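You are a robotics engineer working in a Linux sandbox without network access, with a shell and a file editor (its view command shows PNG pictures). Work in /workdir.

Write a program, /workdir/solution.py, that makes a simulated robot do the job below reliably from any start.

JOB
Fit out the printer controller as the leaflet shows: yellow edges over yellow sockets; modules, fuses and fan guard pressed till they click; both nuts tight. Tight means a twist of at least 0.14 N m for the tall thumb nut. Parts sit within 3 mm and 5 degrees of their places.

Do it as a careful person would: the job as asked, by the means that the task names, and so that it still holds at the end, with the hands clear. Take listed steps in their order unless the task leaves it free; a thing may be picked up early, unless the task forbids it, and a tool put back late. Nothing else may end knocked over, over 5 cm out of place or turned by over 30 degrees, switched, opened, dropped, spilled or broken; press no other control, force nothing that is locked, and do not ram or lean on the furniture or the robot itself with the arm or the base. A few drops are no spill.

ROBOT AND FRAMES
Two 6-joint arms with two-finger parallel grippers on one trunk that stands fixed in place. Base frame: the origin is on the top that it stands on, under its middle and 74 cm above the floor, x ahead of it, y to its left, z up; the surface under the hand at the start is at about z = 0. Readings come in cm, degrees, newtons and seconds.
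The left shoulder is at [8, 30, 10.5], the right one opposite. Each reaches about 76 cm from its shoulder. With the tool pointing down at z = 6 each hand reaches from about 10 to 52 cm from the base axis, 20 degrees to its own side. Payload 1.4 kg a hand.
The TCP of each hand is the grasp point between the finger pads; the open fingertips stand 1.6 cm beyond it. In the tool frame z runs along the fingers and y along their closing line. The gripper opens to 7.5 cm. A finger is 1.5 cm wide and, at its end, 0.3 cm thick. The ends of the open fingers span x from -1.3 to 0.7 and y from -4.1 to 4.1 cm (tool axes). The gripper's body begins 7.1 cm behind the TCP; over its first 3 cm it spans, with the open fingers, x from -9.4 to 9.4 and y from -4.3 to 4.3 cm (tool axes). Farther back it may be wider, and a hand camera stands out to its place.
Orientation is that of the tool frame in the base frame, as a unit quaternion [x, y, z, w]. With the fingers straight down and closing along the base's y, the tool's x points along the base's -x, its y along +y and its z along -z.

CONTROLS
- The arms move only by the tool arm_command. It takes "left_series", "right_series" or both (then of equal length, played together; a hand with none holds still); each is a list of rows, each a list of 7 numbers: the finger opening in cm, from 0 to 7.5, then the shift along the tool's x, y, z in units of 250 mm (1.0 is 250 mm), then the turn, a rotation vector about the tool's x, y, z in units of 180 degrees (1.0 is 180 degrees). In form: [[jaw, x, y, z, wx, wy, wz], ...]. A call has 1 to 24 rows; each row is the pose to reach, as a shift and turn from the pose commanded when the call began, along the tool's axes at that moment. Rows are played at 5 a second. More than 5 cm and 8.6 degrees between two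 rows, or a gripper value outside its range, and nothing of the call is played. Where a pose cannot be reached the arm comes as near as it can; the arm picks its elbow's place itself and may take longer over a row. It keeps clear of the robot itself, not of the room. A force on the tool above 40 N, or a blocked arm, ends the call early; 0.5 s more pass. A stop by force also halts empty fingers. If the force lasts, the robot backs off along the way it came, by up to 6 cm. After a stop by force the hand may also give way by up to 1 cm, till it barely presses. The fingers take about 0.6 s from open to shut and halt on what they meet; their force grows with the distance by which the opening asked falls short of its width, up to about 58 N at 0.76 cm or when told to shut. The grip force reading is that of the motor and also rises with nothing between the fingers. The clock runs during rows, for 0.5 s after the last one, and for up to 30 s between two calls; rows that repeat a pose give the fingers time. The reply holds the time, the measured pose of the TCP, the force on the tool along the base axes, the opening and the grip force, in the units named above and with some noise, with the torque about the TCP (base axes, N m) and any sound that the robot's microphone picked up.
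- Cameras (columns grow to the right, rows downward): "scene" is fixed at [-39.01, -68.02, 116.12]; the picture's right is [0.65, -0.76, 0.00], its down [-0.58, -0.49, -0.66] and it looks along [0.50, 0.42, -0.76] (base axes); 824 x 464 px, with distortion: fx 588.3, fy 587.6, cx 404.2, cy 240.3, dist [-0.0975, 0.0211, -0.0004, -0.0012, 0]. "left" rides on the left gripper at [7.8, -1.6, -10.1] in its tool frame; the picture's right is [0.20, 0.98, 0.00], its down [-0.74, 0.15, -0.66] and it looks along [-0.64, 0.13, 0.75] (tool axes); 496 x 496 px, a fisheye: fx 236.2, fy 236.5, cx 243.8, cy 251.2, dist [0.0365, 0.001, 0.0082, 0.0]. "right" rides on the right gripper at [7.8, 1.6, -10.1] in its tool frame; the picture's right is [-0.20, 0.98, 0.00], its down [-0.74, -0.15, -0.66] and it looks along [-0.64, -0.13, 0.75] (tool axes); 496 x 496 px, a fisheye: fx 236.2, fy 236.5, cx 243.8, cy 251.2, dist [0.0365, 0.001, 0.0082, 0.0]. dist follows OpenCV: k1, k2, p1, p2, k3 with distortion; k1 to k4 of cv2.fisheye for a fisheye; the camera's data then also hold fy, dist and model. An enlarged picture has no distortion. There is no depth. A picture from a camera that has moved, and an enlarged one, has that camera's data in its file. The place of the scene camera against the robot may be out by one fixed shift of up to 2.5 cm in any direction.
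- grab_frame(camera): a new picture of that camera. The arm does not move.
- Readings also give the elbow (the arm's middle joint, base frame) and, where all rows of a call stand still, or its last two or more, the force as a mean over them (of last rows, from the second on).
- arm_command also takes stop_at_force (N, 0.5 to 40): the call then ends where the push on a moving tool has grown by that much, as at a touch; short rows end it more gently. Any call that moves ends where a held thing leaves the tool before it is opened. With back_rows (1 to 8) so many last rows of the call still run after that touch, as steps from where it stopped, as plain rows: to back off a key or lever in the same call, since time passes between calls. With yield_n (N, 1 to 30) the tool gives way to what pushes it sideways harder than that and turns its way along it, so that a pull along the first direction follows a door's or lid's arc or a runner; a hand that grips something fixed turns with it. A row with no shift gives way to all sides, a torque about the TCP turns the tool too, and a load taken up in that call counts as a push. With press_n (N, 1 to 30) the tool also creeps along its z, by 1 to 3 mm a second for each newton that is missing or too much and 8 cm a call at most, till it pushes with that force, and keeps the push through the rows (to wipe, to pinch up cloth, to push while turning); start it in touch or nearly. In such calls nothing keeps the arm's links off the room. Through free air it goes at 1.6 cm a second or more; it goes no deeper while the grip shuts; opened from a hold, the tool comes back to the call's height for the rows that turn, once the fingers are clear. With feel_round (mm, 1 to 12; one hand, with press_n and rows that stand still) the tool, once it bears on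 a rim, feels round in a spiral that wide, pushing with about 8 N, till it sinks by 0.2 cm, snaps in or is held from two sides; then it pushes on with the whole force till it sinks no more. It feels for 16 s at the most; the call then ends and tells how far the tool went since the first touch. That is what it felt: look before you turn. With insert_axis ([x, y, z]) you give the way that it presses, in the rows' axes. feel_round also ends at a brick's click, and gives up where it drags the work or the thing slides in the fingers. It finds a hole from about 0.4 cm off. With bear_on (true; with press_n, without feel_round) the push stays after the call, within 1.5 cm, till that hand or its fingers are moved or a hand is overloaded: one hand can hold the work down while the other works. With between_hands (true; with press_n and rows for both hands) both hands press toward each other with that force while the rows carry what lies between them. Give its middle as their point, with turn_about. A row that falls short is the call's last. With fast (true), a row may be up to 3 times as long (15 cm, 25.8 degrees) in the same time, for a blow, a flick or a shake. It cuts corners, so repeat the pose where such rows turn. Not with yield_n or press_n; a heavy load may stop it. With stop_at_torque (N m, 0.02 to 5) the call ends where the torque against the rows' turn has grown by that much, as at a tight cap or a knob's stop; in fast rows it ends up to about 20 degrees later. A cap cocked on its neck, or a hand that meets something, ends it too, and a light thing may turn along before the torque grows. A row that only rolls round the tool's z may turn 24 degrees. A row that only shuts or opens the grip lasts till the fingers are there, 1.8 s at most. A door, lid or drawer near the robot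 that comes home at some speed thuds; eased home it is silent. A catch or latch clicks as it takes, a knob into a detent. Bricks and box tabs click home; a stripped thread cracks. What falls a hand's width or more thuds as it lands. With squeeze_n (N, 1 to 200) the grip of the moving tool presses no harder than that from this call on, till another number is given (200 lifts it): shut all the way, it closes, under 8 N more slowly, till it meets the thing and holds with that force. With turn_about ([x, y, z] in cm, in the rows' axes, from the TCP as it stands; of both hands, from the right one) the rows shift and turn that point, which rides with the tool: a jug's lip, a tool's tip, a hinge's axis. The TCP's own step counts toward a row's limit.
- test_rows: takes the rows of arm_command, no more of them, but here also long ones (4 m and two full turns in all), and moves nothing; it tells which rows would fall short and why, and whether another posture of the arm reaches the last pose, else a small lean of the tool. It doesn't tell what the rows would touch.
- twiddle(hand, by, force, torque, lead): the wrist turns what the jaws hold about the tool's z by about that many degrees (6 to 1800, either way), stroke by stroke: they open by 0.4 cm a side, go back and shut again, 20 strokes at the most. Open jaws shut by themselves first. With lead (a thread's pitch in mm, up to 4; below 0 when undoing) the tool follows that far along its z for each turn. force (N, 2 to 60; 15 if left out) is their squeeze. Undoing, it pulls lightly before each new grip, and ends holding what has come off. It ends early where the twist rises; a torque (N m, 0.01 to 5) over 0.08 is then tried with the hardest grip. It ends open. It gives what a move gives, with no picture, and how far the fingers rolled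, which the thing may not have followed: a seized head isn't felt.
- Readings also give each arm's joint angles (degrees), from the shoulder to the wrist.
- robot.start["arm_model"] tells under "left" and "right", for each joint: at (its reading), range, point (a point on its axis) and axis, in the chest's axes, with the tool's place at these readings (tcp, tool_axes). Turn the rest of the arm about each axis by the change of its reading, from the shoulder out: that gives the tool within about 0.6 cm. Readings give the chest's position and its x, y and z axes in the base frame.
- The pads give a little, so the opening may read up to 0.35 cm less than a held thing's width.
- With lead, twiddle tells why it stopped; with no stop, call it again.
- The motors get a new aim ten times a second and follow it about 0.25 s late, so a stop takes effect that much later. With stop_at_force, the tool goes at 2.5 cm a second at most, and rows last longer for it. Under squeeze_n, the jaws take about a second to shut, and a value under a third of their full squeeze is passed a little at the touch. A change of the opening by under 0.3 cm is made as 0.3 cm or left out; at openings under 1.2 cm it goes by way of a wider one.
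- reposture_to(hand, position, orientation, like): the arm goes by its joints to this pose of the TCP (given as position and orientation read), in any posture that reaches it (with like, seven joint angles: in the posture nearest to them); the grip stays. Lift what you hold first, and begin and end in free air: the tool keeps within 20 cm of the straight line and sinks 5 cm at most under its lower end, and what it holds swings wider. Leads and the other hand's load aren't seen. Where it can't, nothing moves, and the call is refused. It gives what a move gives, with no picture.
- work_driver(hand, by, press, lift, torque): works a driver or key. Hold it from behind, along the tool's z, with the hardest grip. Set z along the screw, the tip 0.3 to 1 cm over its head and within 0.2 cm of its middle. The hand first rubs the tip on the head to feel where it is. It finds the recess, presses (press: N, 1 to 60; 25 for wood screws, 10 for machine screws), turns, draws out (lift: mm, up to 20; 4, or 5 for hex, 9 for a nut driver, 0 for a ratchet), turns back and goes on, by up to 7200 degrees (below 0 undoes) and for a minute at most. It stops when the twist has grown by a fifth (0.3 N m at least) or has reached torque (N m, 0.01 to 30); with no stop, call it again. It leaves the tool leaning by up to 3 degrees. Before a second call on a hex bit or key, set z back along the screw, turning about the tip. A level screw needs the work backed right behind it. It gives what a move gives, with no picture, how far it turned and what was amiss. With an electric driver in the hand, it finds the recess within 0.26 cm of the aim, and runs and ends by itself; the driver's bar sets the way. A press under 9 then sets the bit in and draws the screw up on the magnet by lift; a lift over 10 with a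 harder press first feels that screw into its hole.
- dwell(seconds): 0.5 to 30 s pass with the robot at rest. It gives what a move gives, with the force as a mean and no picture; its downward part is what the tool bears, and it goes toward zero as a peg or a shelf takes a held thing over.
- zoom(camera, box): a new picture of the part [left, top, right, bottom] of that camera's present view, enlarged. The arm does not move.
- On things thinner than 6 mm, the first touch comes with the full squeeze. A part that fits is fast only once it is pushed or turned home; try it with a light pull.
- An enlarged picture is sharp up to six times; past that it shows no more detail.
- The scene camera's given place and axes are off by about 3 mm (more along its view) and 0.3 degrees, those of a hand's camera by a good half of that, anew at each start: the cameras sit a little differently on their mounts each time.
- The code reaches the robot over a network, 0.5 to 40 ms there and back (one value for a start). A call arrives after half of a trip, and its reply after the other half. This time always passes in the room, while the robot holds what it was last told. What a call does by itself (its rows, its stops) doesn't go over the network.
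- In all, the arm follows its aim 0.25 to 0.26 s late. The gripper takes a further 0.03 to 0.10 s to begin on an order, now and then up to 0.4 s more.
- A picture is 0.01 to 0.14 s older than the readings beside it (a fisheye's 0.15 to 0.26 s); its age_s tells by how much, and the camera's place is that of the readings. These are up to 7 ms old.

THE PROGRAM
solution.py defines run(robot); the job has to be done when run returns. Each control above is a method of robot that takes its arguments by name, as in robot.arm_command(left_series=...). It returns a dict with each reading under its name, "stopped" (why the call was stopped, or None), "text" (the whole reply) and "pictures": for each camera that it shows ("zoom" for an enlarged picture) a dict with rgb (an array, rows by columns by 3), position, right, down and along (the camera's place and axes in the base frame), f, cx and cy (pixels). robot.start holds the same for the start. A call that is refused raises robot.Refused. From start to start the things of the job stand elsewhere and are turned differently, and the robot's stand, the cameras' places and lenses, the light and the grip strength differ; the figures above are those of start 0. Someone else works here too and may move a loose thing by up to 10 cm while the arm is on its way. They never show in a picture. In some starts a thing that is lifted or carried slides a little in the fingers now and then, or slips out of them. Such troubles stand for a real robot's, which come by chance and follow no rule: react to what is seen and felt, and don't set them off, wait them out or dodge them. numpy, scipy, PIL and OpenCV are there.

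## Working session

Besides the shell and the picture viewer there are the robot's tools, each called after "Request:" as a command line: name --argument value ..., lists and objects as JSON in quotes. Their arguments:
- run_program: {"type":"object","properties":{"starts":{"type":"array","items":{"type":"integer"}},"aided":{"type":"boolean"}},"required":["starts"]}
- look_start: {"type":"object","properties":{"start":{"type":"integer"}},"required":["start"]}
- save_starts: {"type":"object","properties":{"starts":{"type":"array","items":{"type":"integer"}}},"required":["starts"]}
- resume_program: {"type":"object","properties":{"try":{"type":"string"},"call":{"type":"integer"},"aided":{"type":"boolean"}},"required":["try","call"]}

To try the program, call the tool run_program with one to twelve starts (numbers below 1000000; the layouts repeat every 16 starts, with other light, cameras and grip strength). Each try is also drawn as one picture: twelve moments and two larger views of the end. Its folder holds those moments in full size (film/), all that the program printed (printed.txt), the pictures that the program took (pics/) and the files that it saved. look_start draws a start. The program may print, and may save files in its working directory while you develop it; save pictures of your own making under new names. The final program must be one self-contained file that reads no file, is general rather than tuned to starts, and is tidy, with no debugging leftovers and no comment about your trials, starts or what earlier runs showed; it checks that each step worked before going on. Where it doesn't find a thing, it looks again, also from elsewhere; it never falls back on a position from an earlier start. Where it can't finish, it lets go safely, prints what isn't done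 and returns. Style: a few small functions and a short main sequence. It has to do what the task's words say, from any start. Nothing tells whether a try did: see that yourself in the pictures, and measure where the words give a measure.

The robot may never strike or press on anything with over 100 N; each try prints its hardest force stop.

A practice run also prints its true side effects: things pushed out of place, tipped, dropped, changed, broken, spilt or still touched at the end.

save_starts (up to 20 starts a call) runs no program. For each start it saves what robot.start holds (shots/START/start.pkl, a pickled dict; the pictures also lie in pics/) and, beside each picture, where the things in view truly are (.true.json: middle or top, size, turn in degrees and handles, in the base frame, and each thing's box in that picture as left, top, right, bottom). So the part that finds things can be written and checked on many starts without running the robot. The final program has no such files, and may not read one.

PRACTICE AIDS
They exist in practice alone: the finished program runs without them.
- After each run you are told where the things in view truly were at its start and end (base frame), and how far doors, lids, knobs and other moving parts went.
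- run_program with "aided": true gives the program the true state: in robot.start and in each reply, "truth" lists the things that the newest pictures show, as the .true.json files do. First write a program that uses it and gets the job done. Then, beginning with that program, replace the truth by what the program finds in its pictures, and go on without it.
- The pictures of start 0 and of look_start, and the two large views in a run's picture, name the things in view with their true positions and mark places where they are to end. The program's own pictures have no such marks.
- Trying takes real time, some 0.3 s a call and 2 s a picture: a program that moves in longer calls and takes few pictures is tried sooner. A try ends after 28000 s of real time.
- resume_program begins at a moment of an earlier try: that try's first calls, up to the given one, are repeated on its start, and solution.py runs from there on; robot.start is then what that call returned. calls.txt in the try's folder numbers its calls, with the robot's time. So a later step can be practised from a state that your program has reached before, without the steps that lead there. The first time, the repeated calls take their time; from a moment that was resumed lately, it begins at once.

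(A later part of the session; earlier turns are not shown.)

Request:
run_program --starts '[332,333,335,337,339,340,341,343,344,345,346,350]'

```text
start 332: the program ran to its end; ended at 2581 s after 1364 calls; force stops 0; side effects: none; picture: runs/043_start332/film.png
truly, at the start (base frame, cm): controller lid middle [45.4, -39.5, 3.1], turned 12.0 degrees; cooling fan middle [14.9, -23.9, 0.5], turned -13.0 degrees; axis driver middle [20.7, 17.1, 0.7], turned -126.0 degrees; axis driver middle [49.3, -0.4, 0.7], turned -105.0 degrees; axis driver middle [31.6, 7.3, 0.9], turned 90.0 degrees; feed driver middle [24.7, -10.7, 0.8], turned 168.0 degrees; heater relay middle [52.6, 31.6, 0.8], turned -151.0 degrees; heater relay middle [47.2, -9.5, 0.8], turned -56.0 degrees; radio module middle [44.0, 36.4, 0.8], turned -149.0 degrees; red fuse middle [28.7, 24.8, 0.8], turned -6.0 degrees; green fuse middle [31.8, 32.0, 0.9], turned 149.0 degrees; fan guard middle [15.4, -7.2, 0.4], turned -7.0 degrees; tall thumb nut middle [20.0, -16.4, 1.0], turned 137.0 degrees; tall thumb nut middle [21.2, -31.4, 1.0], turned 54.0 degrees; parts pad middle [34.0, 22.0, 0.3], turned -90.0 degrees; fuse holder middle [46.0, 22.0, 0.6], turned -90.0 degrees
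truly, at the end (base frame, cm): controller lid middle [34.0, -5.0, 4.7], turned 90.0 degrees; cooling fan middle [34.0, -5.1, 6.6], turned -180.0 degrees; fan guard middle [34.0, -5.0, 7.5], turned -90.0 degrees; tall thumb nut middle [34.0, -14.2, 4.1], turned -147.0 degrees; tall thumb nut middle [34.0, 4.2, 4.1], turned -116.0 degrees; parts pad middle [34.0, 22.0, 0.3], turned -90.0 degrees; fuse holder middle [46.0, 22.0, 0.6], turned -90.0 degrees; filament carton middle [63.0, 55.0, 10.3], turned -87.0 degrees

start 333: the program ran to its end; ended at 1972 s after 1052 calls; force stops 0; side effects: none; picture: runs/043_start333/film.png
truly, at the start (base frame, cm): controller lid middle [41.3, -55.8, 3.1], turned 71.0 degrees; cooling fan middle [20.6, -35.8, 0.5], turned -9.0 degrees; axis driver middle [24.2, 36.1, 0.7], turned -113.0 degrees; axis driver middle [56.7, 26.8, 0.7], turned 82.0 degrees; axis driver middle [52.5, 21.8, 0.7], turned -169.0 degrees; feed driver middle [21.3, 24.9, 0.7], turned -84.0 degrees; heater relay middle [31.0, 10.0, 1.4], turned -84.0 degrees; heater relay middle [45.8, -2.1, 0.8], turned 35.0 degrees; radio module middle [48.2, 32.0, 0.8], turned -38.0 degrees; red fuse middle [49.1, -12.0, 0.2], turned 17.0 degrees; green fuse middle [36.9, 19.1, 0.8], turned -21.0 degrees; fan guard middle [16.0, -14.0, 0.4], turned -70.0 degrees; tall thumb nut middle [24.0, -27.7, 1.0], turned -172.0 degrees; tall thumb nut middle [26.4, -52.1, 1.0], turned -23.0 degrees; parts pad middle [34.1, 19.4, 0.3], turned -93.0 degrees; fuse holder middle [46.0, 17.0, 0.6], turned -90.0 degrees
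truly, at the end (base frame, cm): controller lid middle [34.0, -10.0, 4.7], turned 90.0 degrees; cooling fan middle [34.0, -10.0, 6.6], turned 90.0 degrees; fan guard middle [34.0, -10.0, 7.5], turned -90.0 degrees; tall thumb nut middle [34.0, -0.8, 4.1], turned -71.0 degrees; tall thumb nut middle [34.0, -19.2, 4.1], turned 22.0 degrees; parts pad middle [34.1, 19.4, 0.3], turned -93.0 degrees; fuse holder middle [46.0, 17.0, 0.6], turned -90.0 degrees; filament carton middle [63.0, 50.0, 10.3], turned -87.0 degrees

start 335: the program ran to its end; ended at 2908 s after 1574 calls; force stops 0; side effects: none; picture: runs/043_start335/film.png
truly, at the start (base frame, cm): controller lid middle [39.0, -41.3, 3.1], turned -91.0 degrees; cooling fan middle [21.7, -37.3, 0.5], turned -56.0 degrees; axis driver middle [22.0, 29.7, 1.3], turned -106.0 degrees; axis driver middle [38.9, -5.7, 0.7], turned -5.0 degrees; axis driver middle [7.7, -0.7, 0.7], turned -62.0 degrees; feed driver middle [28.3, -22.9, 0.9], turned -132.0 degrees; heater relay middle [34.1, 0.5, 1.2], turned 100.0 degrees; heater relay middle [21.8, -4.7, 1.2], turned -14.0 degrees; radio module middle [36.4, 8.5, 0.8], turned 126.0 degrees; red fuse middle [60.5, 13.9, 0.2], turned 106.0 degrees; green fuse middle [45.9, 24.3, 0.2], turned 156.0 degrees; fan guard middle [25.1, -48.9, 0.4], turned 116.0 degrees; tall thumb nut middle [13.9, -25.2, 1.0], turned -153.0 degrees; tall thumb nut middle [14.1, -55.8, 1.0], turned 6.0 degrees; fuse holder middle [41.0, 17.0, 0.6], turned -90.0 degrees; parts pad middle [29.1, 21.6, 0.3], turned -85.0 degrees
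truly, at the end (base frame, cm): controller lid middle [29.0, -10.1, 4.7], turned -90.0 degrees; cooling fan middle [29.0, -10.1, 6.6], turned -90.0 degrees; fan guard middle [29.0, -10.1, 7.5], turned -90.0 degrees; tall thumb nut middle [29.0, -19.2, 4.1], turned -172.0 degrees; tall thumb nut middle [29.0, -0.8, 4.1], turned 56.0 degrees; parts pad middle [29.1, 21.6, 0.3], turned -85.0 degrees; fuse holder middle [41.0, 17.0, 0.6], turned -90.0 degrees; filament carton middle [58.0, 50.0, 10.3], turned -87.0 degrees; leaflet middle [57.4, -19.8, 13.3], turned -92.0 degrees
solution.py:1432: RuntimeWarning: Mean of empty slice.
  odds = np.concatenate(colour_odds(view, other.shape, seen.frame)).mean()
  ret = ret.dtype.type(ret / rcount)

start 337: the program ran to its end; ended at 2311 s after 1230 calls; force stops 0; side effects: none; picture: runs/043_start337/film.png
truly, at the start (base frame, cm): controller lid middle [50.4, -56.6, 3.1], turned 171.0 degrees; cooling fan middle [21.4, -65.6, 0.5], turned 165.0 degrees; axis driver middle [12.4, -6.9, 0.7], turned 79.0 degrees; axis driver middle [39.8, 10.9, 1.3], turned 49.0 degrees; axis driver middle [43.9, -27.3, 0.7], turned 65.0 degrees; feed driver middle [19.2, -0.2, 0.7], turned 127.0 degrees; heater relay middle [46.7, -9.2, 0.8], turned 61.0 degrees; heater relay middle [17.7, -16.5, 0.8], turned 76.0 degrees; radio module middle [27.1, 1.1, 1.0], turned 142.0 degrees; red fuse middle [25.5, 21.2, 0.2], turned -43.0 degrees; green fuse middle [45.1, -15.6, 0.2], turned -100.0 degrees; fan guard middle [30.9, -60.6, 0.4], turned -90.0 degrees; tall thumb nut middle [10.3, -52.6, 1.0], turned -158.0 degrees; tall thumb nut middle [30.3, -46.8, 1.0], turned -166.0 degrees; leaflet middle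 [60.2, -24.9, 13.3], turned -90.0 degrees; filament carton middle [63.0, 40.0, 10.3], turned -87.0 degrees
truly, at the end (base frame, cm): controller lid middle [34.0, -20.0, 4.7], turned -90.0 degrees; cooling fan middle [34.0, -20.1, 6.6], turned 0.0 degrees; fan guard middle [34.0, -20.0, 7.5], turned 90.0 degrees; tall thumb nut middle [34.0, -29.2, 4.1], turned 148.0 degrees; tall thumb nut middle [34.0, -10.8, 4.1], turned 34.0 degrees; leaflet middle [60.2, -24.9, 13.3], turned -90.0 degrees; filament carton middle [63.0, 40.0, 10.3], turned -87.0 degrees; parts pad middle [34.0, 7.0, 0.3], turned -90.0 degrees; fuse holder middle [46.0, 7.0, 0.6], turned -90.0 degrees

start 339: the program ran to its end; ended at 2224 s after 1183 calls; force stops 0; side effects: none; picture: runs/043_start339/film.png
truly, at the start (base frame, cm): controller lid middle [52.3, -39.3, 3.1], turned -137.0 degrees; cooling fan middle [33.9, -41.5, 0.5], turned 67.0 degrees; axis driver middle [34.5, 15.4, 0.7], turned -131.0 degrees; axis driver middle [48.0, 14.1, 0.7], turned 150.0 degrees; axis driver middle [44.9, 8.7, 0.7], turned 122.0 degrees; heater relay middle [52.4, 28.6, 0.8], turned -97.0 degrees; heater relay middle [50.1, -9.4, 0.8], turned 73.0 degrees; radio module middle [18.6, 17.6, 0.8], turned 93.0 degrees; red fuse middle [29.4, 42.1, 0.2], turned 89.0 degrees; fan guard middle [24.9, -23.6, 0.4], turned 13.0 degrees; tall thumb nut middle [17.7, -14.9, 1.0], turned -27.0 degrees; tall thumb nut middle [20.2, -34.5, 1.0], turned 115.0 degrees; parts pad middle [34.0, 27.0, 0.3], turned -90.0 degrees; fuse holder middle [46.0, 27.0, 0.6], turned -90.0 degrees; leaflet middle [63.2, 0.9, 13.3], turned -90.0 degrees; filament carton middle [63.0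, 60.0, 10.3], turned -87.0 degrees
truly, at the end (base frame, cm): controller lid middle [34.0, 0.0, 4.7], turned -90.0 degrees; cooling fan middle [34.0, -0.1, 6.6], turned 90.0 degrees; red fuse middle [33.0, -5.6, 2.4], turned 90.0 degrees; fan guard middle [34.0, 0.0, 7.5], turned -90.0 degrees; tall thumb nut middle [34.0, -9.2, 4.1], turned 61.0 degrees; tall thumb nut middle [34.0, 9.2, 4.1], turned 49.0 degrees; parts pad middle [34.0, 27.0, 0.3], turned -90.0 degrees; fuse holder middle [46.0, 27.0, 0.6], turned -90.0 degrees; filament carton middle [63.0, 60.0, 10.3], turned -87.0 degrees

start 340: the program ran to its end; ended at 2389 s after 1290 calls; force stops 0; side effects: none; picture: runs/043_start340/film.png
truly, at the start (base frame, cm): controller lid middle [44.6, -26.8, 3.1], turned 1.0 degrees; cooling fan middle [29.2, -20.0, 0.5], turned 80.0 degrees; axis driver middle [33.2, 37.2, 1.3], turned 160.0 degrees; axis driver middle [12.4, 14.8, 0.7], turned -132.0 degrees; axis driver middle [20.7, 24.3, 0.7], turned 156.0 degrees; feed driver middle [16.2, 37.3, 0.7], turned -122.0 degrees; heater relay middle [33.1, 15.6, 0.8], turned 152.0 degrees; heater relay middle [41.4, 5.3, 1.2], turned 25.0 degrees; radio module middle [19.2, 18.4, 0.8], turned 87.0 degrees; red fuse middle [46.4, 7.1, 0.2], turned 68.0 degrees; green fuse middle [44.9, 11.9, 0.2], turned -127.0 degrees; fan guard middle [33.0, -37.2, 0.4], turned -49.0 degrees; tall thumb nut middle [10.6, -8.5, 1.0], turned 170.0 degrees; tall thumb nut middle [13.1, -2.5, 1.0], turned 143.0 degrees; parts pad middle [34.7, 30.5, 0.3], turned -93.0 degrees; fuse holder middle [46.0, 27.0, 0.6], turned -90.0 degrees
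truly, at the end (base frame, cm): controller lid middle [34.0, -0.1, 4.7], turned 90.0 degrees; cooling fan middle [34.0, -0.1, 6.6], turned 90.0 degrees; radio module middle [31.6, -1.9, 2.2], turned -90.0 degrees; fan guard middle [34.0, -0.1, 7.5], turned 90.0 degrees; tall thumb nut middle [34.0, -9.2, 4.1], turned 125.0 degrees; tall thumb nut middle [34.0, 9.2, 4.1], turned -33.0 degrees; parts pad middle [34.7, 30.5, 0.3], turned -93.0 degrees; fuse holder middle [46.0, 27.0, 0.6], turned -90.0 degrees; filament carton middle [63.0, 60.0, 10.3], turned -87.0 degrees

start 341: the program ran to its end; ended at 2422 s after 1238 calls; force stops 0; side effects: none; picture: runs/043_start341/film.png
truly, at the start (base frame, cm): controller lid middle [54.5, -48.1, 3.1], turned -88.0 degrees; cooling fan middle [26.6, -48.3, 0.5], turned -165.0 degrees; axis driver middle [44.2, 7.1, 0.7], turned -169.0 degrees; axis driver middle [44.5, 30.9, 0.7], turned 64.0 degrees; axis driver middle [44.1, -2.0, 1.0], turned -33.0 degrees; feed driver middle [27.0, 25.7, 1.1], turned -153.0 degrees; heater relay middle [37.4, 21.9, 1.4], turned -16.0 degrees; heater relay middle [20.0, 22.3, 0.8], turned 51.0 degrees; radio module middle [26.0, 30.7, 0.8], turned -178.0 degrees; red fuse middle [19.8, -5.0, 0.2], turned 94.0 degrees; green fuse middle [13.2, 4.0, 0.2], turned -82.0 degrees; fan guard middle [21.5, -21.1, 0.4], turned -18.0 degrees; tall thumb nut middle [40.6, -35.2, 1.0], turned 170.0 degrees; tall thumb nut middle [20.0, -37.2, 1.0], turned 116.0 degrees; parts pad middle [34.2, 17.2, 0.3], turned -89.0 degrees; fuse holder middle [46.0, 17.0, 0.6], turned -90.0 degrees
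truly, at the end (base frame, cm): controller lid middle [34.0, -10.0, 4.7], turned -90.0 degrees; cooling fan middle [34.0, -10.0, 6.6], turned 0.0 degrees; fan guard middle [34.0, -10.0, 7.5], turned 90.0 degrees; tall thumb nut middle [34.0, -0.8, 4.1], turned 70.0 degrees; tall thumb nut middle [34.0, -19.2, 4.1], turned -159.0 degrees; parts pad middle [34.2, 17.2, 0.3], turned -89.0 degrees; filament carton middle [63.0, 50.0, 10.3], turned -87.0 degrees

start 343: the program ran to its end; ended at 2224 s after 1153 calls; force stops 0; side effects: none; picture: runs/043_start343/film.png
truly, at the start (base frame, cm): controller lid middle [35.9, -30.4, 3.1], turned 158.0 degrees; cooling fan middle [30.2, -11.6, 0.5], turned 13.0 degrees; axis driver middle [25.3, 17.0, 0.9], turned -180.0 degrees; axis driver middle [26.4, 31.8, 1.0], turned 170.0 degrees; axis driver middle [49.1, 46.4, 0.7], turned 175.0 degrees; feed driver middle [28.8, -5.7, 0.7], turned 85.0 degrees; heater relay middle [23.8, 21.9, 0.8], turned -49.0 degrees; heater relay middle [20.8, 13.9, 0.8], turned -138.0 degrees; radio module middle [56.3, 37.2, 0.8], turned -81.0 degrees; red fuse middle [44.7, 20.5, 0.2], turned 90.0 degrees; green fuse middle [17.1, 18.4, 0.2], turned 91.0 degrees; fan guard middle [13.7, -9.2, 0.4], turned -128.0 degrees; tall thumb nut middle [40.9, -15.5, 1.0], turned -140.0 degrees; tall thumb nut middle [23.7, -3.4, 1.0], turned -43.0 degrees; fuse holder middle [46.0, 37.0, 0.6], turned -90.0 degrees; parts pad middle [34.5, 39.9, 0.3], turned -90.0 degrees
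truly, at the end (base frame, cm): controller lid middle [34.0, 9.9, 4.7], turned -90.0 degrees; cooling fan middle [33.9, 9.9, 6.6], turned 90.0 degrees; axis driver middle [36.6, 11.8, 2.7], turned -90.0 degrees; axis driver middle [36.6, 15.4, 2.7], turned -90.0 degrees; axis driver middle [36.6, 8.2, 2.7], turned -90.0 degrees; heater relay middle [31.6, 11.8, 2.6], turned -90.0 degrees; heater relay middle [31.6, 15.4, 2.6], turned -90.0 degrees; radio module middle [31.7, 8.1, 2.2], turned -90.0 degrees; red fuse middle [33.0, 4.4, 2.4], turned 90.0 degrees; fan guard middle [34.0, 9.9, 7.5], turned -90.0 degrees; tall thumb nut middle [34.0, 0.8, 4.1], turned 149.0 degrees; tall thumb nut middle [34.0, 19.2, 4.1], turned 131.0 degrees; parts pad middle [34.5, 39.9, 0.3], turned -90.0 degrees; fuse holder middle [46.0, 37.0, 0.6], turned -90.0 degrees

start 344: the program ran to its end; ended at 2161 s after 1145 calls; force stops 0; side effects: none; picture: runs/043_start344/film.png
truly, at the start (base frame, cm): controller lid middle [48.8, -24.0, 3.1], turned -55.0 degrees; cooling fan middle [14.8, -22.6, 0.5], turned -179.0 degrees; axis driver middle [32.3, 46.6, 1.0], turned 65.0 degrees; axis driver middle [46.8, 5.9, 0.7], turned -27.0 degrees; axis driver middle [47.9, 15.2, 0.7], turned 86.0 degrees; feed driver middle [24.6, -1.2, 0.7], turned -118.0 degrees; heater relay middle [19.4, 16.3, 0.8], turned 54.0 degrees; radio module middle [46.5, 27.0, 0.8], turned -21.0 degrees; green fuse middle [41.8, 35.7, 0.8], turned 104.0 degrees; fan guard middle [16.4, -12.3, 0.4], turned 143.0 degrees; tall thumb nut middle [28.5, -19.9, 1.0], turned -43.0 degrees; tall thumb nut middle [10.5, 4.5, 1.0], turned -97.0 degrees; parts pad middle [35.3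, 35.7, 0.3], turned -87.0 degrees; fuse holder middle [46.0, 37.0, 0.6], turned -90.0 degrees; leaflet middle [62.7, 10.5, 13.3], turned -89.0 degrees
truly, at the end (base frame, cm): controller lid middle [34.0, 10.0, 4.7], turned -90.0 degrees; cooling fan middle [33.9, 10.0, 6.6], turned -180.0 degrees; fan guard middle [34.0, 10.0, 7.5], turned -90.0 degrees; tall thumb nut middle [34.0, 0.8, 4.1], turned -43.0 degrees; tall thumb nut middle [34.0, 19.2, 4.1], turned -64.0 degrees; parts pad middle [36.4, 36.3, 0.3], turned -92.0 degrees; fuse holder middle [46.7, 37.0, 0.6], turned -89.0 degrees

start 345: the program ran to its end; ended at 2360 s after 1235 calls; force stops 0; side effects: none; picture: runs/043_start345/film.png
truly, at the start (base frame, cm): controller lid middle [51.2, -28.8, 3.1], turned -93.0 degrees; cooling fan middle [38.1, -33.3, 0.5], turned 70.0 degrees; axis driver middle [47.1, -5.3, 0.7], turned -18.0 degrees; axis driver middle [16.7, 13.7, 0.7], turned 84.0 degrees; axis driver middle [20.0, 28.1, 0.7], turned -50.0 degrees; feed driver middle [36.8, 16.0, 0.9], turned -90.0 degrees; heater relay middle [26.5, 28.9, 1.0], turned -160.0 degrees; heater relay middle [19.4, -0.5, 0.8], turned 97.0 degrees; radio module middle [57.3, 33.2, 0.8], turned 152.0 degrees; red fuse middle [35.2, 22.5, 0.8], turned -130.0 degrees; green fuse middle [46.0, 22.1, 0.5], turned -177.0 degrees; fan guard middle [12.2, -42.8, 0.4], turned -153.0 degrees; tall thumb nut middle [25.8, -21.3, 1.0], turned -141.0 degrees; tall thumb nut middle [45.0, -43.6, 1.0], turned -40.0 degrees; parts pad middle [34.0, 27.0, 0.3], turned -90.0 degrees; fuse holder middle [48.8, 22.8, 0.6], turned -86.0 degrees
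truly, at the end (base frame, cm): controller lid middle [34.0, -0.1, 4.7], turned -90.0 degrees; cooling fan middle [34.1, 0.0, 6.6], turned 90.0 degrees; axis driver middle [36.6, 1.8, 2.7], turned -90.0 degrees; fan guard middle [34.0, -0.1, 7.5], turned 90.0 degrees; tall thumb nut middle [34.0, 9.2, 4.1], turned -80.0 degrees; tall thumb nut middle [34.0, -9.2, 4.1], turned 133.0 degrees; parts pad middle [34.0, 27.0, 0.3], turned -90.0 degrees; fuse holder middle [49.4, 22.7, 0.6], turned -87.0 degrees; filament carton middle [63.0, 60.0, 10.3], turned -87.0 degrees

start 346: the program ran to its end; ended at 2244 s after 1156 calls; force stops 0; side effects: none; picture: runs/043_start346/film.png
truly, at the start (base frame, cm): controller lid middle [44.0, -18.0, 3.1], turned -90.0 degrees; cooling fan middle [10.9, -13.3, 0.5], turned -64.0 degrees; axis driver middle [36.3, 25.0, 0.7], turned -169.0 degrees; axis driver middle [20.1, 19.8, 0.7], turned 21.0 degrees; axis driver middle [29.6, 50.3, 0.7], turned -121.0 degrees; feed driver middle [47.7, 12.5, 0.7], turned -93.0 degrees; heater relay middle [43.0, 19.9, 1.0], turned 20.0 degrees; heater relay middle [48.4, 25.8, 0.8], turned -72.0 degrees; radio module middle [19.6, 41.1, 0.8], turned -8.0 degrees; red fuse middle [59.8, 26.7, 0.2], turned -27.0 degrees; green fuse middle [56.3, 39.9, 0.2], turned 76.0 degrees; fan guard middle [26.5, -17.0, 0.4], turned 14.0 degrees; tall thumb nut middle [26.8, -25.9, 1.0], turned -112.0 degrees; tall thumb nut middle [21.4, -10.1, 1.0], turned 16.0 degrees; parts pad middle [34.0, 37.0, 0.3], turned -90.0 degrees; fuse holder middle [46.0, 37.0, 0.6], turned -90.0 degrees
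truly, at the end (base frame, cm): controller lid middle [34.1, 9.9, 4.7], turned -90.0 degrees; cooling fan middle [34.1, 10.0, 6.6], turned -90.0 degrees; axis driver middle [36.6, 11.8, 2.7], turned -90.0 degrees; axis driver middle [36.6, 15.4, 2.7], turned -90.0 degrees; axis driver middle [36.6, 8.2, 2.7], turned -90.0 degrees; feed driver middle [36.6, 4.6, 2.7], turned -90.0 degrees; heater relay middle [31.6, 15.4, 2.6], turned -90.0 degrees; heater relay middle [31.6, 11.8, 2.6], turned -90.0 degrees; radio module middle [31.7, 8.1, 2.2], turned -90.0 degrees; red fuse middle [33.0, 4.4, 2.4], turned 90.0 degrees; green fuse middle [30.4, 4.4, 2.4], turned 90.0 degrees; fan guard middle [34.1, 9.9, 7.5], turned 90.0 degrees; tall thumb nut middle [34.0, 0.8, 4.1], turned 69.0 degrees; tall thumb nut middle [34.0, 19.2, 4.1], turned 122.0 degrees; parts pad middle [34.0, 37.0, 0.3], turned -90.0 degrees; fuse holder middle [46.0, 37.0, 0.6], turned -90.0 degrees

start 350: the program ran to its end; ended at 2207 s after 1182 calls; force stops 0; side effects: none; picture: runs/043_start350/film.png
truly, at the start (base frame, cm): controller lid middle [48.0, -58.5, 3.1], turned -17.0 degrees; cooling fan middle [12.8, -62.6, 0.5], turned -134.0 degrees; axis driver middle [20.8, -12.4, 0.7], turned 16.0 degrees; axis driver middle [16.6, 10.6, 0.7], turned -149.0 degrees; axis driver middle [35.7, 16.1, 1.3], turned -103.0 degrees; feed driver middle [29.1, -35.3, 0.7], turned 176.0 degrees; heater relay middle [39.1, 24.4, 0.8], turned 103.0 degrees; heater relay middle [41.9, -16.5, 1.2], turned -5.0 degrees; radio module middle [51.8, 23.6, 0.8], turned -58.0 degrees; red fuse middle [54.6, 12.5, 0.2], turned -105.0 degrees; green fuse middle [35.2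, 21.4, 0.2], turned -21.0 degrees; fan guard middle [39.8, -40.6, 0.4], turned -57.0 degrees; tall thumb nut middle [18.1, -53.1, 1.0], turned -38.0 degrees; tall thumb nut middle [27.5, -43.8, 1.0], turned -115.0 degrees; filament carton middle [63.0, 40.0, 10.3], turned -87.0 degrees; fuse holder middle [46.0, 7.0, 0.6], turned -90.0 degrees
truly, at the end (base frame, cm): controller lid middle [34.1, -20.1, 4.7], turned -90.0 degrees; cooling fan middle [34.1, -20.0, 6.6], turned 90.0 degrees; fan guard middle [34.1, -20.1, 7.5], turned -90.0 degrees; tall thumb nut middle [34.0, -29.2, 4.1], turned 179.0 degrees; tall thumb nut middle [34.0, -10.8, 4.1], turned 15.0 degrees; filament carton middle [63.0, 40.0, 10.3], turned -87.0 degrees; parts pad middle [32.0, 6.1, 0.3], turned -86.0 degrees; fuse holder middle [46.0, 7.0, 0.6], turned -90.0 degrees
```

```bash
cd /workdir; cp solution.py /tmp/solution_043.py; rm -rf /tmp/src_043; cp -r src /tmp/src_043; ls runs/043_start332; ls runs/043_start332/film; for d in runs/043_*; do echo $d $(wc -c < $d/printed.txt); done; head -c 1500 runs/043_start332/calls.txt; echo; grep -i -c click runs/043_*/calls.txt; grep -i twiddle runs/043_start332/calls.txt | cut -c1-400
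```

```text
calls.txt
film
film.png
pics
printed.txt
solution.py
00_0s.png
01_58s.png
02_144s.png
03_234s.png
04_370s.png
05_579s.png
06_883s.png
07_1112s.png
08_1373s.png
09_1702s.png
10_2205s.png
11_2581s.png
runs/043_start332 0
runs/043_start333 0
runs/043_start335 343
runs/043_start337 0
runs/043_start339 0
runs/043_start340 0
runs/043_start341 0
runs/043_start343 0
runs/043_start344 0
runs/043_start345 0
runs/043_start346 0
runs/043_start350 0
1 0.1 s zoom
2 0.4 s zoom
3 3.8 s arm_command
4 6.9 s arm_command
5 6.9 s grab_frame
6 12.0 s arm_command
7 12.0 s grab_frame
8 15.5 s arm_command
9 18.8 s arm_command
10 22.2 s arm_command
11 22.2 s zoom
12 28.3 s arm_command
13 28.3 s zoom
14 33.4 s arm_command
15 33.5 s zoom
16 38.1 s arm_command
17 38.1 s zoom
18 41.9 s arm_command
19 41.9 s zoom
20 45.9 s arm_command
21 49.2 s arm_command
22 53.1 s arm_command
23 53.1 s zoom
24 57.7 s arm_command
25 57.7 s zoom
26 62.1 s arm_command
27 62.1 s zoom
28 67.5 s arm_command
29 67.5 s zoom
30 71.1 s arm_command
31 74.0 s arm_command
32 77.1 s arm_command
33 77.1 s zoom
34 80.3 s arm_command
35 84.7 s arm_command
36 84.7 s grab_frame
37 88.0 s arm_command
38 88.0 s grab_frame
39 90.7 s arm_command
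40 90.7 s grab_frame
41 94.2 s arm_command
42 94.2 s grab_frame
43 99.0 s arm_command
44 99.0 s grab_frame
45 102.4 s arm_command
46 105.5 s arm_command
47 110.9 s arm_command
48 110.9 s grab_frame
49 114.4 s arm_command
50 114.4 s grab_frame
51 118.1 s arm_command
52 118.1 s grab_frame
53 122.8 s arm_command
54 122.8 s grab_frame
55 129.2 s arm_command
56 132.8 s arm_command
57 132.8 s grab_frame
58 133.0 s zoom
59 144.3 s arm_command
60 144.3 s zoom
61 146.3 s arm_command
62 146.3 s zoom
63 148.5 s arm_command
64 149.6 s arm_command
65 150.5 s arm_command
66 152.5 s arm_command
67 152.5 s zoom
68 156.8 s arm_command
69 156.8 s zoom
70 161.4 s arm_command
71 164.9 s arm_command
72 165.0 s zoom
73 167.0 s arm_command
74 167.0 s zoom
7
runs/043_start332/calls.txt:0
runs/043_start333/calls.txt:0
runs/043_start335/calls.txt:0
runs/043_start337/calls.txt:0
runs/043_start339/calls.txt:0
runs/043_start340/calls.txt:0
runs/043_start341/calls.txt:0
runs/043_start343/calls.txt:0
runs/043_start344/calls.txt:0
runs/043_start345/calls.txt:0
runs/043_start346/calls.txt:0
runs/043_start350/calls.txt:0
```

View /workdir/runs/043_start335/film.png

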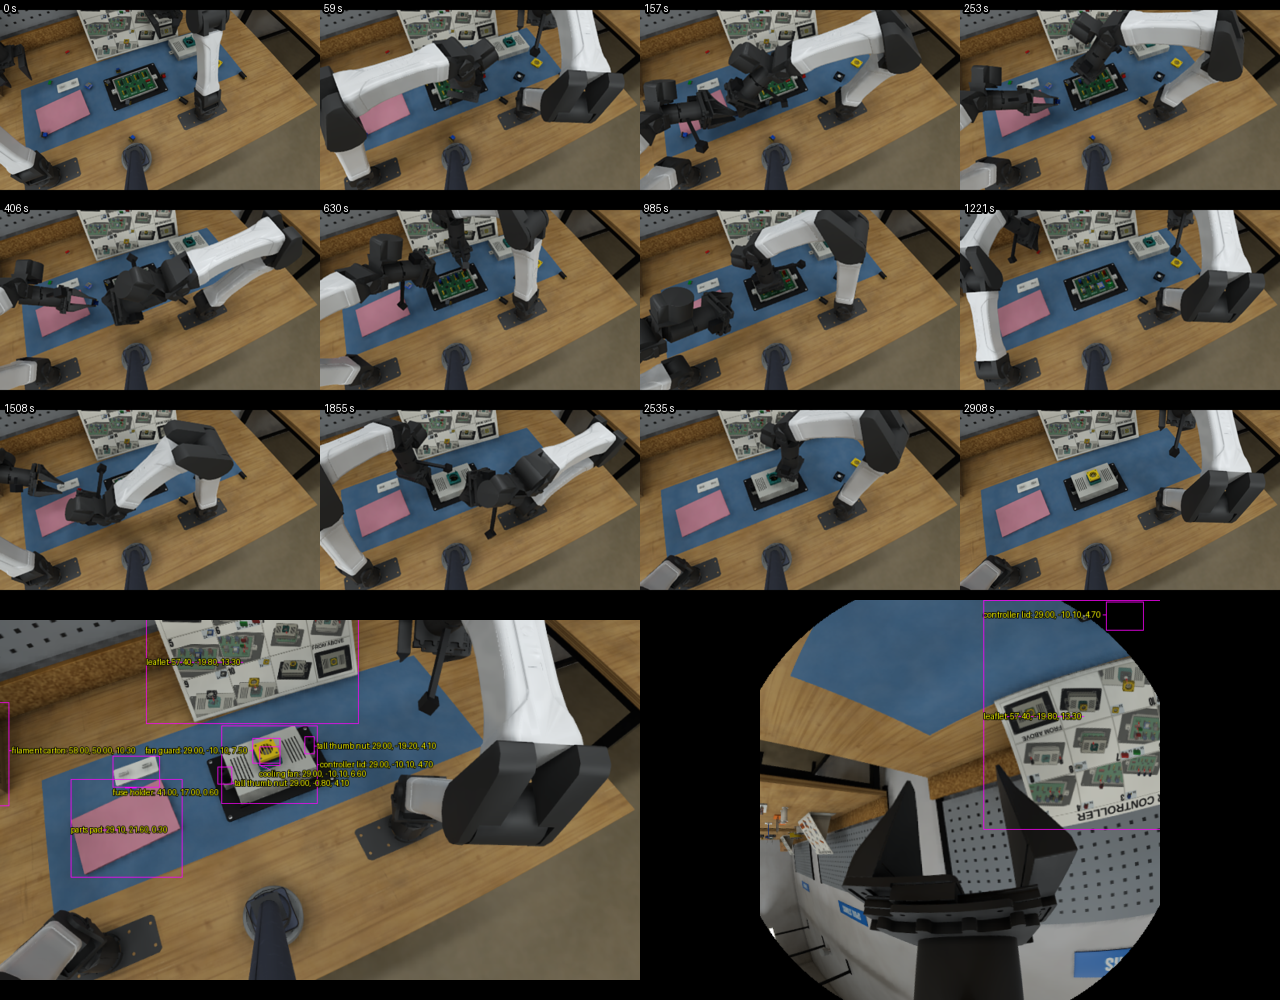

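```bash
cd /workdir; cat src/n_fitting.py
```

```text
# ---------------------------------------------------------------- fitting a part

TIGHT, STROKE = 0.21, 190  # the twist that a nut is given (N m); the degrees of a full stroke at it


class Fitting:
    """One arm fits its load to a goal on the board, and the other watches from the side. Poses that are sighted are
    in the fitting arm's own reckoning."""

    def __init__(self, bench, arm, goal):
        self.bench, self.arm, self.kind, self.watching = bench, arm, arm.load, False
        self.place, self.goal, self.part = inverse(bench.board) @ goal, goal, arm.part
        self.allowance = np.zeros(3)  # for the way that the part drifts as it is let down

    @property
    def shift(self):
        return (inverse(self.goal) @ self.part)[:3, 3]

    @property
    def miss(self):
        """How far the part is beside its goal and above it, and by how many degrees it is turned from it."""
        turned = angle_between(self.part[:3, 2], self.goal[:3, 2]) if self.kind is NUT else apart(self.part, self.goal)[1]
        return length(self.shift[:2]), self.shift[2], turned

    def post_watcher(self):
        bench, arm, watcher = self.bench, self.arm, self.arm.other
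        entering = self.goal @ pose(self.kind.entry * Z)
        centre, tool = middle(self.kind, entering), entering @ inverse(arm.held) if arm.load else arm.tool
        tools = bench.viewpoints(watcher, centre, np.add((19, 36), self.kind.shape.radius), 1.0, 8000)
        tools = tools[bench.gaps(watcher, watcher.solve(tools), arm.solids()) > 4.5]
        rays = (tools @ watcher.mount)[:, :3, 3] - centre
        costs = bench.effort(watcher, tools) / 2 + length(rays) / 4 + abs(angle_between(rays, (tool @ arm.mount)[:3, 3] - centre) - 85) / 7
        faces = 1 / self.kind.shape.sizes
        costs -= 8 * abs(unit(rays) @ entering[:3, :3]) @ unit(faces)
        best = np.argsort(costs)[:80]
        obstacles = Shape(placed(tool, arm.hand_solids(arm.gap)) + arm.link_solids(arm.motors) + placed(bench.board, board_shape(bench).solids), 99)
        hidden = np.array([hidden_share(obstacles, centre + ray, self.kind, entering) for ray in rays[best]])
        with contextlib.suppress(NoWay):
            bench.go_to_best(watcher, tools[best], costs[best] + 20 * hidden)
            self.watching = True

    def goal_view(self, arm, part):
        """A close picture of the goal, and where it shows the board."""
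        kind, shape, radius = self.kind, board_shape(self.bench), self.kind.shape.radius + 1.8
        view = arm.close_view((middle(kind, part) + self.goal[:3, 3] + kind.entry * Z) / 2, radius)
        beside = view.behind(kind.shape, part)
        seen = track(beside, shape, [self.bench.board], 0.7, self.place[:3, 3] + 0.6 * Z, radius, (0.5, 0.4))
        return view, weightiest([seen, fit(beside, shape, seen.frame, 0.6, (0.5, 0.4))])

    def goal_views(self, part):
        """Close pictures from both hands, made to agree on the board's pose; and that pose. The lid hides most of the
        board from the hand that holds it, so there they are made to agree on the lid, and place the board together."""
        shape, (view, board) = board_shape(self.bench), self.goal_view(self.arm, part)
        side, board_too = self.goal_view(self.arm.other, part) if self.watching else (None, Sighting(None))
        views = [view, side] if board_too.share > SEEN else [view]
        if views[1:] and self.kind is LID:
            lid, lid_too = (lid_in(each, part) for each in views)
            side.camera = lid @ inverse(lid_too) @ side.camera
            board = weightiest(fit(side.behind(LID.shape, lid), shape, start, 0.4, (0.4, 1), [view.behind(LID.shape, lid)])
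                               for start in (board.frame, lid @ inverse(lid_too) @ board_too.frame))
        elif board.share < SEEN:
            raise Setback("a part's place can't be made out")
        elif views[1:]:
            side.camera = board.frame @ inverse(board_too.frame) @ side.camera
        return [each.behind(shape, board.frame @ pose(-0.03 * Z)) for each in views], board.frame

    def is_possible(self, frame):
        """Whether the part could be in a pose: it isn't sunk into the board, and while it is held it is between the fingers."""
        deepest = moved(inverse(self.arm.tool) @ frame, self.kind.shape.corners)[:, 2].min()
        return (middle(self.kind, frame) - middle(self.kind, self.goal))[2] > -0.7 and (deepest < TIP + 0.2 or not self.arm.load)

    def likeliest(self, sightings):
        sightings = [seen for seen in sightings if self.is_possible(seen.frame)]
        if not sightings:
            raise Setback("a part is out of sight")
        return weightiest(sightings)

    def sight(self):
        """Finds the part and its goal in close pictures, and gives those."""
        arm, kind = self.arm, self.kind
        part = arm.part if arm.load else self.part
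        views, board = self.goal_views(part)
        self.goal, guesses = board @ self.place, tilted(kind, part, arm.tool[:3, 1], 12, 2)
        if arm.load and arm.gap < THIN:
            seen = eased(kind, self.likeliest(midway(kind, guesses, views, arm.tool)), views)
        else:
            seen = self.likeliest(triangulated(kind, guesses, views))
        if seen.share < SEEN * kind.clarity:
            raise Setback("a part is out of sight")
        self.part = like(kind, seen.frame, part)
        arm.held = inverse(arm.tool) @ self.part
        return views

    def check_way_round(self, views):
        if self.kind.ways_round == 1:
            turned = self.part @ turn(Z, 180, self.kind.shape.centre * (0, 1, 0))
            if sum(colour_match(view, self.kind.shape, turned) - colour_match(view, self.kind.shape, self.part) for view in views) > 0.007:
                self.arm.held = inverse(self.arm.tool) @ turned
                raise Setback("its yellow edge is on the wrong side")

    def over(self, height):
        """The tool's pose that has the part over its goal. On its way down a nut keeps off the lid's wall."""
        outward = unit((self.goal - self.bench.board)[:3, 3] * (1, 1, 0)) * (self.kind is NUT and self.miss[1] > self.kind.entry + 0.8)
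        return pose(0.5 * outward) @ self.goal @ pose(self.allowance + height * Z) @ inverse(self.arm.held)

    def line_up(self):
        """Brings the part to just over its place."""
        for count in range(10):
            self.check_way_round(self.sight())
            beside, (_, above, turned) = length((self.shift - self.allowance)[:2]), self.miss
            if turned > 25:
                raise Setback("the part has turned in the fingers")
            if beside < 0.08 + 0.015 * count and above < self.kind.entry + 0.55 and turned < 1.5 + 0.3 * count:
                return
            self.arm.settle(self.over(self.kind.entry + 0.3), 0.07, 3, self.arm.held[:3, 3])
        raise Setback("it can't be brought over its place")

    def allow_for(self, drift):
        self.allowance[:2] = np.clip(self.allowance - drift, -0.25, 0.25)[:2]

    def press_home(self, spiral):
        """Lets the part down into its place, feeling round for it if need be, and presses it home. Gives whether it is home."""
        arm, clicks, down = self.arm, self.kind.clicks, -self.goal[:3, 2]
        arm.clicked = False
        arm.press(down, 4, 6 if self.kind.entry < 1 else 12)
        self.sight()
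        if self.miss[0] > 0.24:
            self.allow_for(0.6 * self.shift)
            return False
        if self.miss[1] > self.kind.seating:
            arm.press(down, 15 if clicks else 8, feel_round=spiral)
        for force in (16, 28):
            if clicks and not arm.clicked:
                arm.press(down, force)
        if not arm.clicked:
            self.allow_for(-0.008 * arm.force @ self.goal[:3, :3])
        arm.press(down, 7 if arm.clicked else 1, 8)
        self.sight()
        return self.miss[0] < 0.24 and (arm.clicked if clicks else self.miss[1] < self.kind.seating)

    def arc(self, tool):
        """Postures that take the hand from a pose clockwise round the nut, as far as the wrist can roll."""
        postures = self.arm.solve(turn(-Z, np.arange(0, STROKE, 5), self.goal[:3, 3]) @ tool)
        return postures[np.minimum.accumulate(self.arm.chain.slack(postures)) > 2]

    def stroke(self, postures):
        """Turns the nut between the fingers, with a light push. Gives whether its twist stops it almost at once."""
        arm, start = self.arm, self.arm.tool
        try:
            arm.play(arm.steps([arm.motors, *postures[1:]]), press_n=3, stop_at_torque=TIGHT)
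        except Stopped as stop:
            if "torque" in str(stop):
                return apart(start, arm.tool)[1] < 35
            raise
        arm.press(-Z, 1, 4)
        return False

    def tighten(self):
        """Turns a nut that is on its thread stroke by stroke. Gives whether two strokes running have found it tight."""
        arm, roll, stops = self.arm, self.arm.chain.roll, 0
        tools = self.goal @ pose(0.3 * Z) @ turns(72) @ top_grasps(NUT).frames[0]
        start = tools[np.nanargmin(abs(roll(arm.solve(tools)) + 100))]
        ring, way_back = self.arc(start), self.arc(pose(0.45 * Z) @ start)[::-1]
        for _ in range(760 // len(ring)):
            arm.grip(NUT.top[1] + 1.3)
            if moved(arm.tool, TIP * Z)[2] > self.goal[2, 3] + NUT.shape.sizes[2] + NUT.entry:
                self.bench.travel(arm, pose(2.5 * Z) @ start)
                arm.settle(pose(1.8 * Z) @ start)
                arm.settle(start, 0.2, 2)
            else:
                arm.play(arm.steps([arm.motors, *way_back[roll(way_back) < roll(arm.motors)], ring[0]]))
            arm.grip(0)
            if abs(arm.gap - NUT.top[1]) > 0.4:
                return False
            stops = stops + 1 if self.stroke(ring) else 0
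            if stops == 2:
                return True
        return False

    def screw_down(self):
        """Starts the nut that is held on its thread, and turns it till it is tight and down."""
        bench, arm = self.bench, self.arm
        bench.park(arm.other)
        arm.load = None
        with contextlib.suppress(Setback):
            self.stroke(self.arc(arm.tool))
        for _ in range(4):
            tight, self.part = False, self.goal
            with contextlib.suppress(Setback):
                bench.park(arm.other)
                tight = self.tighten()
            self.release()
            if tight and self.miss[1] < 0.17:
                return
        raise DeadEnd("a nut doesn't come tight")

    def release(self):
        """Lets go, and makes sure that the part stays."""
        bench, arm, kind = self.bench, self.arm, self.kind
        bench.note(middle(kind, self.part) - (kind.lying_height - 0.6) * Z, kind)
        let_go(arm, 1.0 if kind in (LID, FAN, GUARD) else 0.25)
        arm.back_off(3)
        left = self.part
        for anew in (kind is NUT, True):
            self.part = left
            with contextlib.suppress(Setback):
                if anew:
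                    self.post_watcher()
                self.sight()
                limits = (0.3, 0.3, 9) if kind.clicks else (0.25, kind.seating if kind is NUT else 0.25, 5)
                if (np.array(self.miss) < limits).all() and (arm.clicked or not kind.clicks):
                    return bench.forget(middle(kind, left))
        raise Setback("it hasn't stayed in its place")

    def carry_out(self):
        bench, arm, kind = self.bench, self.arm, self.kind
        bench.make_room(arm, self.goal @ inverse(arm.held))
        bench.travel(arm, self.over(kind.entry + 1.8))
        self.post_watcher()
        for spiral in (2, 3, 4, 4):
            self.line_up()
            if self.press_home(spiral):
                return self.screw_down() if kind is NUT else self.release()
            arm.slide(pose((kind.entry + 1.0 - self.miss[1]) * Z) @ arm.tool)
        raise Setback("it doesn't go in")


def lid_in(view, guess):
    """The lid's pose in a picture. It is fitted from several starts, as one slot can be taken for the next."""
    rough = track(view, LID.shape, [guess], 0.8, leeway=(0.3, 5)).frame
    shifts = [step * way for step in (-0.5, 0.5) for way in (rough[:3, 1], unit(middle(LID, rough) - view.eye))]
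    return weightiest(fit(view, LID.shape, start, 0.2, (0.5, 5)) for start in (guess, rough, *pose(np.array(shifts)) @ rough)).frame


def slid(kind, frame, eye, point, normal):
    """A pose slid along the line of sight till the part's middle lies in a plane."""
    ray = unit(middle(kind, frame) - eye)
    return pose(ray * ((point - middle(kind, frame)) @ normal) * (ray @ normal) / ((ray @ normal) ** 2 + 1e-3)) @ frame


def triangulated(kind, guesses, views):
    """A part's sightings in all views together. It is fitted from the first guess, and from what each view shows, at the
    distance that the other shows."""
    sightings = [fit(views[0], kind.shape, guesses[0], 0.12, (0.2, 3), views[1:])]
    if sightings[0].share < SURE or views[1:]:
        shown = [(track(view, kind.shape, guesses, 0.8, leeway=(0.3, 5)).frame, view.eye) for view in views]
        for (frame, eye), (other_frame, other_eye) in zip(shown, shown[::-1]):
            ray, crossing = unit(middle(kind, frame) - eye), unit(middle(kind, other_frame) - other_eye)
            start = slid(kind, frame, eye, middle(kind, other_frame), unit(ray - crossing * (ray @ crossing)))
            sightings.append(fit(views[0], kind.shape, start, 0.1, (0.3, 3), views[1:]))
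    return sightings


def midway(kind, guesses, views, tool):
    """The like for a thin part. The hand that holds it sees little but its edge, so it is kept midway between the fingers."""
    starts = [slid(kind, track(view, kind.shape, guesses, 0.8, leeway=(0.3, 5)).frame, view.eye, tool[:3, 3], tool[:3, 1]) for view in views[1:]]
    leeway = np.where(np.arange(3) == kind.shape.sizes.argmin(), [[0.002], [3]], [[0.2], [0.1]])
    return [fit(views[0], kind.shape, tool @ squared(kind, inverse(tool) @ start), 0.12, leeway, views[1:]) for start in (guesses[0], *starts)]


def eased(kind, kept, views):
    """A sighting that was kept midway, or a free one that lies close to it and is better."""
    free = fit(views[0], kind.shape, kept.frame, 0.05, (0.2, 3), views[1:])
    return weightiest([kept, free]) if apart(free.frame, kept.frame)[0] < 0.11 else kept
```

```bash
cd /workdir; ls runs/043_start332/pics | wc -l; ls runs/043_start332/pics | sed -n '1,6p;300,306p'; cat runs/043_start332/pics/$(ls runs/043_start332/pics | grep json | sed -n 200p) | head -c 700; echo; for d in runs/043_*; do echo $d $(grep twiddle $d/calls.txt | cut -d' ' -f1 | tr '\n' ' '); done; sed -n 1415,1445p solution.py; cat dev/im.py
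```

```text
966
000_left.json
000_left.png
000_right.json
000_right.png
000_scene.json
000_scene.png
1409_zoom.png
140_zoom.json
140_zoom.png
1413_zoom.json
1413_zoom.png
1414_zoom.json
1414_zoom.png
{"position": [27.94, -2.36, 14.97], "right": [0.2162, 0.9761, -0.0225], "down": [0.6632, -0.1299, 0.7371], "along": [0.7165, -0.1743, -0.6754], "f": 1046.2, "cx": 258.8, "cy": 446.0, "age_s": 0.187}
runs/043_start332
runs/043_start333
runs/043_start335
runs/043_start337
runs/043_start339
runs/043_start340
runs/043_start341
runs/043_start343
runs/043_start344
runs/043_start345
runs/043_start346
runs/043_start350
            and all(length(offset) > 1.8 or length(np.cross(offset, unit(centre - eye))) > 0.8 for offset in offsets))


def shows_its_colour(view, kind, seen):
    """A part that plainly stands on its head needn't, as it shades its own top."""
    odds = dict(zip(np.array(COLOURS)[np.unique(kind.shape.colours)], colour_odds(view, kind.shape, seen.frame)))
    telling, on_its_head = odds.get(kind.telling), seen.frame[2, 2] < -0.9 and seen.share > LIKELY + 0.03 and not kind.reversible
    return telling is None or on_its_head or telling.sum() > 0.7 * max(len(telling), 12)


def identify(bench, arm, kind, point):
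    """The kind of the part at a point, which is thought to be of the kind given, and its pose; or None, None."""
    view, best = arm.close_view(point, 1.2 * kind.shape.radius + 2), (0, None, None)
    for other in lookalikes(kind):
        centre = point + (other.lying_height - 0.6) * Z
        seen = search(view, other.shape, centre, other.symmetries, 0.8 + 0.15 * other.shape.radius, True)
        worth, least = (merit(view, other.shape, seen), LIKELY) if other.telling == "dull" else (seen.share, SEEN + 0.02)
        odds = np.concatenate(colour_odds(view, other.shape, seen.frame)).mean()
        odds += 0.4 * (other is FAN and worth > 0.5)  # the ground shows between its blades
        if (worth > (least if other.shape.radius < 2.5 else SURE) and odds > 0.2 and shows_its_colour(view, other, seen)
                and is_loose(bench, other, view.eye, seen.frame)):
            likes = grounded(bench, other, view.eye, seen.frame) @ other.likenesses
            best = max(best, (odds * (worth * other.shape.radius) ** 2, other, likes[likes[:, 2, 2].argmax()]), key=lambda entry: entry[0])
    return best[1:]


def inspect(bench, arm, kind, point):
    """Looks for a part about a point; gives its pose, or None. What else is found there is noted."""
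    look_at(bench, arm, point, 30 if kind is LID else 20)
    nearby = [spot for spot in bench.chart.spots(kind) if length(spot[:2] - point[:2]) < 2 + 0.3 * kind.shape.radius]
    point = min(nearby, key=lambda spot: length(spot - point), default=point)
from lib import *
def im(run,call):
    f=glob.glob(run_dir(run)+'/my/%03d_*.png'%call)[0]; return label((255*np.clip(view_of(f).rgb,0,1)**.7).astype(np.uint8),'%s %s'%(run[-2:],os.path.basename(f)[:-4]))
if __name__=='__main__':
    size,cols=int(sys.argv[1]),int(sys.argv[2]); ims=[]
    for a in sys.argv[3:]:
        r,c=a.split(':'); run=r or run
        ims.append(cv2.resize(im(run,int(c)),(size,size),interpolation=cv2.INTER_AREA))
    show(ims,cols=cols)
```

```bash
cd /workdir/dev; export OMP_NUM_THREADS=1 OPENBLAS_NUM_THREADS=1; grep -n "def view_of" -A8 lib.py; grep -n "def show" -A8 lib.py; grep -n "^class View" -A45 ../src/d_vision.py | grep -n "def \|class"; grep -n "STEPS" ../src/e_kinds.py; sed -n '/^STEPS/,/^$/p' ../src/e_kinds.py
```

```text
28:def view_of(p,gain=1.,blockers=()):
29-    if isinstance(p,str): p=load(p)
30-    return View(p,gain,frame_along(p['along'],p['right'],p['position']),blockers)
31-def draw(v,items,size=None,crop=None):
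32-    im=(255*np.clip(v.rgb,0,1)**.7).astype(np.uint8)
33-    for (sh,T),c in zip(items,[(255,0,255),(0,255,255),(255,255,0),(0,255,0)]*9):
34-        for u in np.round(v.pixels(moved(T,Outline(v,sh,T,3000).points))).astype(int): im[u[1],u[0]]=c; im[u[1]+1,u[0]]=(255,255,255)
35-    if crop:
36-        sh,T=items[0]; C=moved(T,sh.centre); r=int(min(400,crop*sh.radius*v.focal/length(C-v.eye))); c=np.clip(v.pixels(C),0,495).astype(int)+r
14:def show(ims,name='m',cols=None):
15-    cols=cols or len(ims); H=max(i.shape[0] for i in ims); W=max(i.shape[1] for i in ims)
16-    ims=[np.pad(i,((0,H-i.shape[0]+2),(0,W-i.shape[1]+2),(0,0))) for i in ims]; ims+=[ims[0]*0]*(-len(ims)%cols)
17-    cv2.imwrite(f'/workdir/pics/{name}.png',np.vstack([np.hstack(ims[i:i+cols]) for i in range(0,len(ims),cols)])[:,:,::-1])
18-def plot(x,ys,title='',size=(300,220),line=False):
19-    im=np.full((size[1],size[0],3),255,np.uint8); x=np.asarray(x,float); ys=np.atleast_2d(np.asarray(ys,float))
20-    x0,x1,y0,y1=x.min(),x.max(),np.nanmin(ys),np.nanmax(ys); f=lambda a,b:(int(10+(a-x0)/(x1-x0+1e-9)*(size[0]-20)),int(size[1]-10-(b-y0)/(y1-y0+1e-9)*(size[1]-35)))
21-    cv2.line(im,f(x0,0),f(x1,0),(180,)*3); cv2.line(im,f(0,y0),f(0,y1),(180,)*3)
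22-    for y,c in zip(ys,[(200,0,0),(0,0,200),(0,150,0),(0,0,0),(200,120,0),(160,0,160)]):
1:7:class View:
4:10-    def __init__(self, picture, gain, camera, blockers=()):
10:16-    def eye(self):
13:19-    def behind(self, shape, frame):
19:25-    def pixels(self, points):
22:28-    def project(self, local):
28:34-    def shows(self, points, margin=3):
37:43-    def sample(self, pixels, step):
44:50-    def facing(self, point):
61:STEPS = ([(AXIS_DRIVER, (*spot, SEATED)) for spot in DRIVER_SPOTS[:3]] + [(FEED_DRIVER, (*DRIVER_SPOTS[3], SEATED))]
STEPS = ([(AXIS_DRIVER, (*spot, SEATED)) for spot in DRIVER_SPOTS[:3]] + [(FEED_DRIVER, (*DRIVER_SPOTS[3], SEATED))]
         + [(RELAY, (*spot, SEATED)) for spot in RELAY_SPOTS] + [(RADIO, (*RADIO_SPOT, SEATED))]
         + [(GREEN_FUSE, (*FUSE_SPOTS["green"], SEATED)), (RED_FUSE, (*FUSE_SPOTS["red"], SEATED))]
         + [(LID, (0, 0, LID_REST)), (NUT, (0, STUD_Y, 2.3)), (NUT, (0, -STUD_Y, 2.3))]
         + [(FAN, (0, 0, LID_REST + 4.59)), (GUARD, (0, 0, LID_REST + 5.59))])
```

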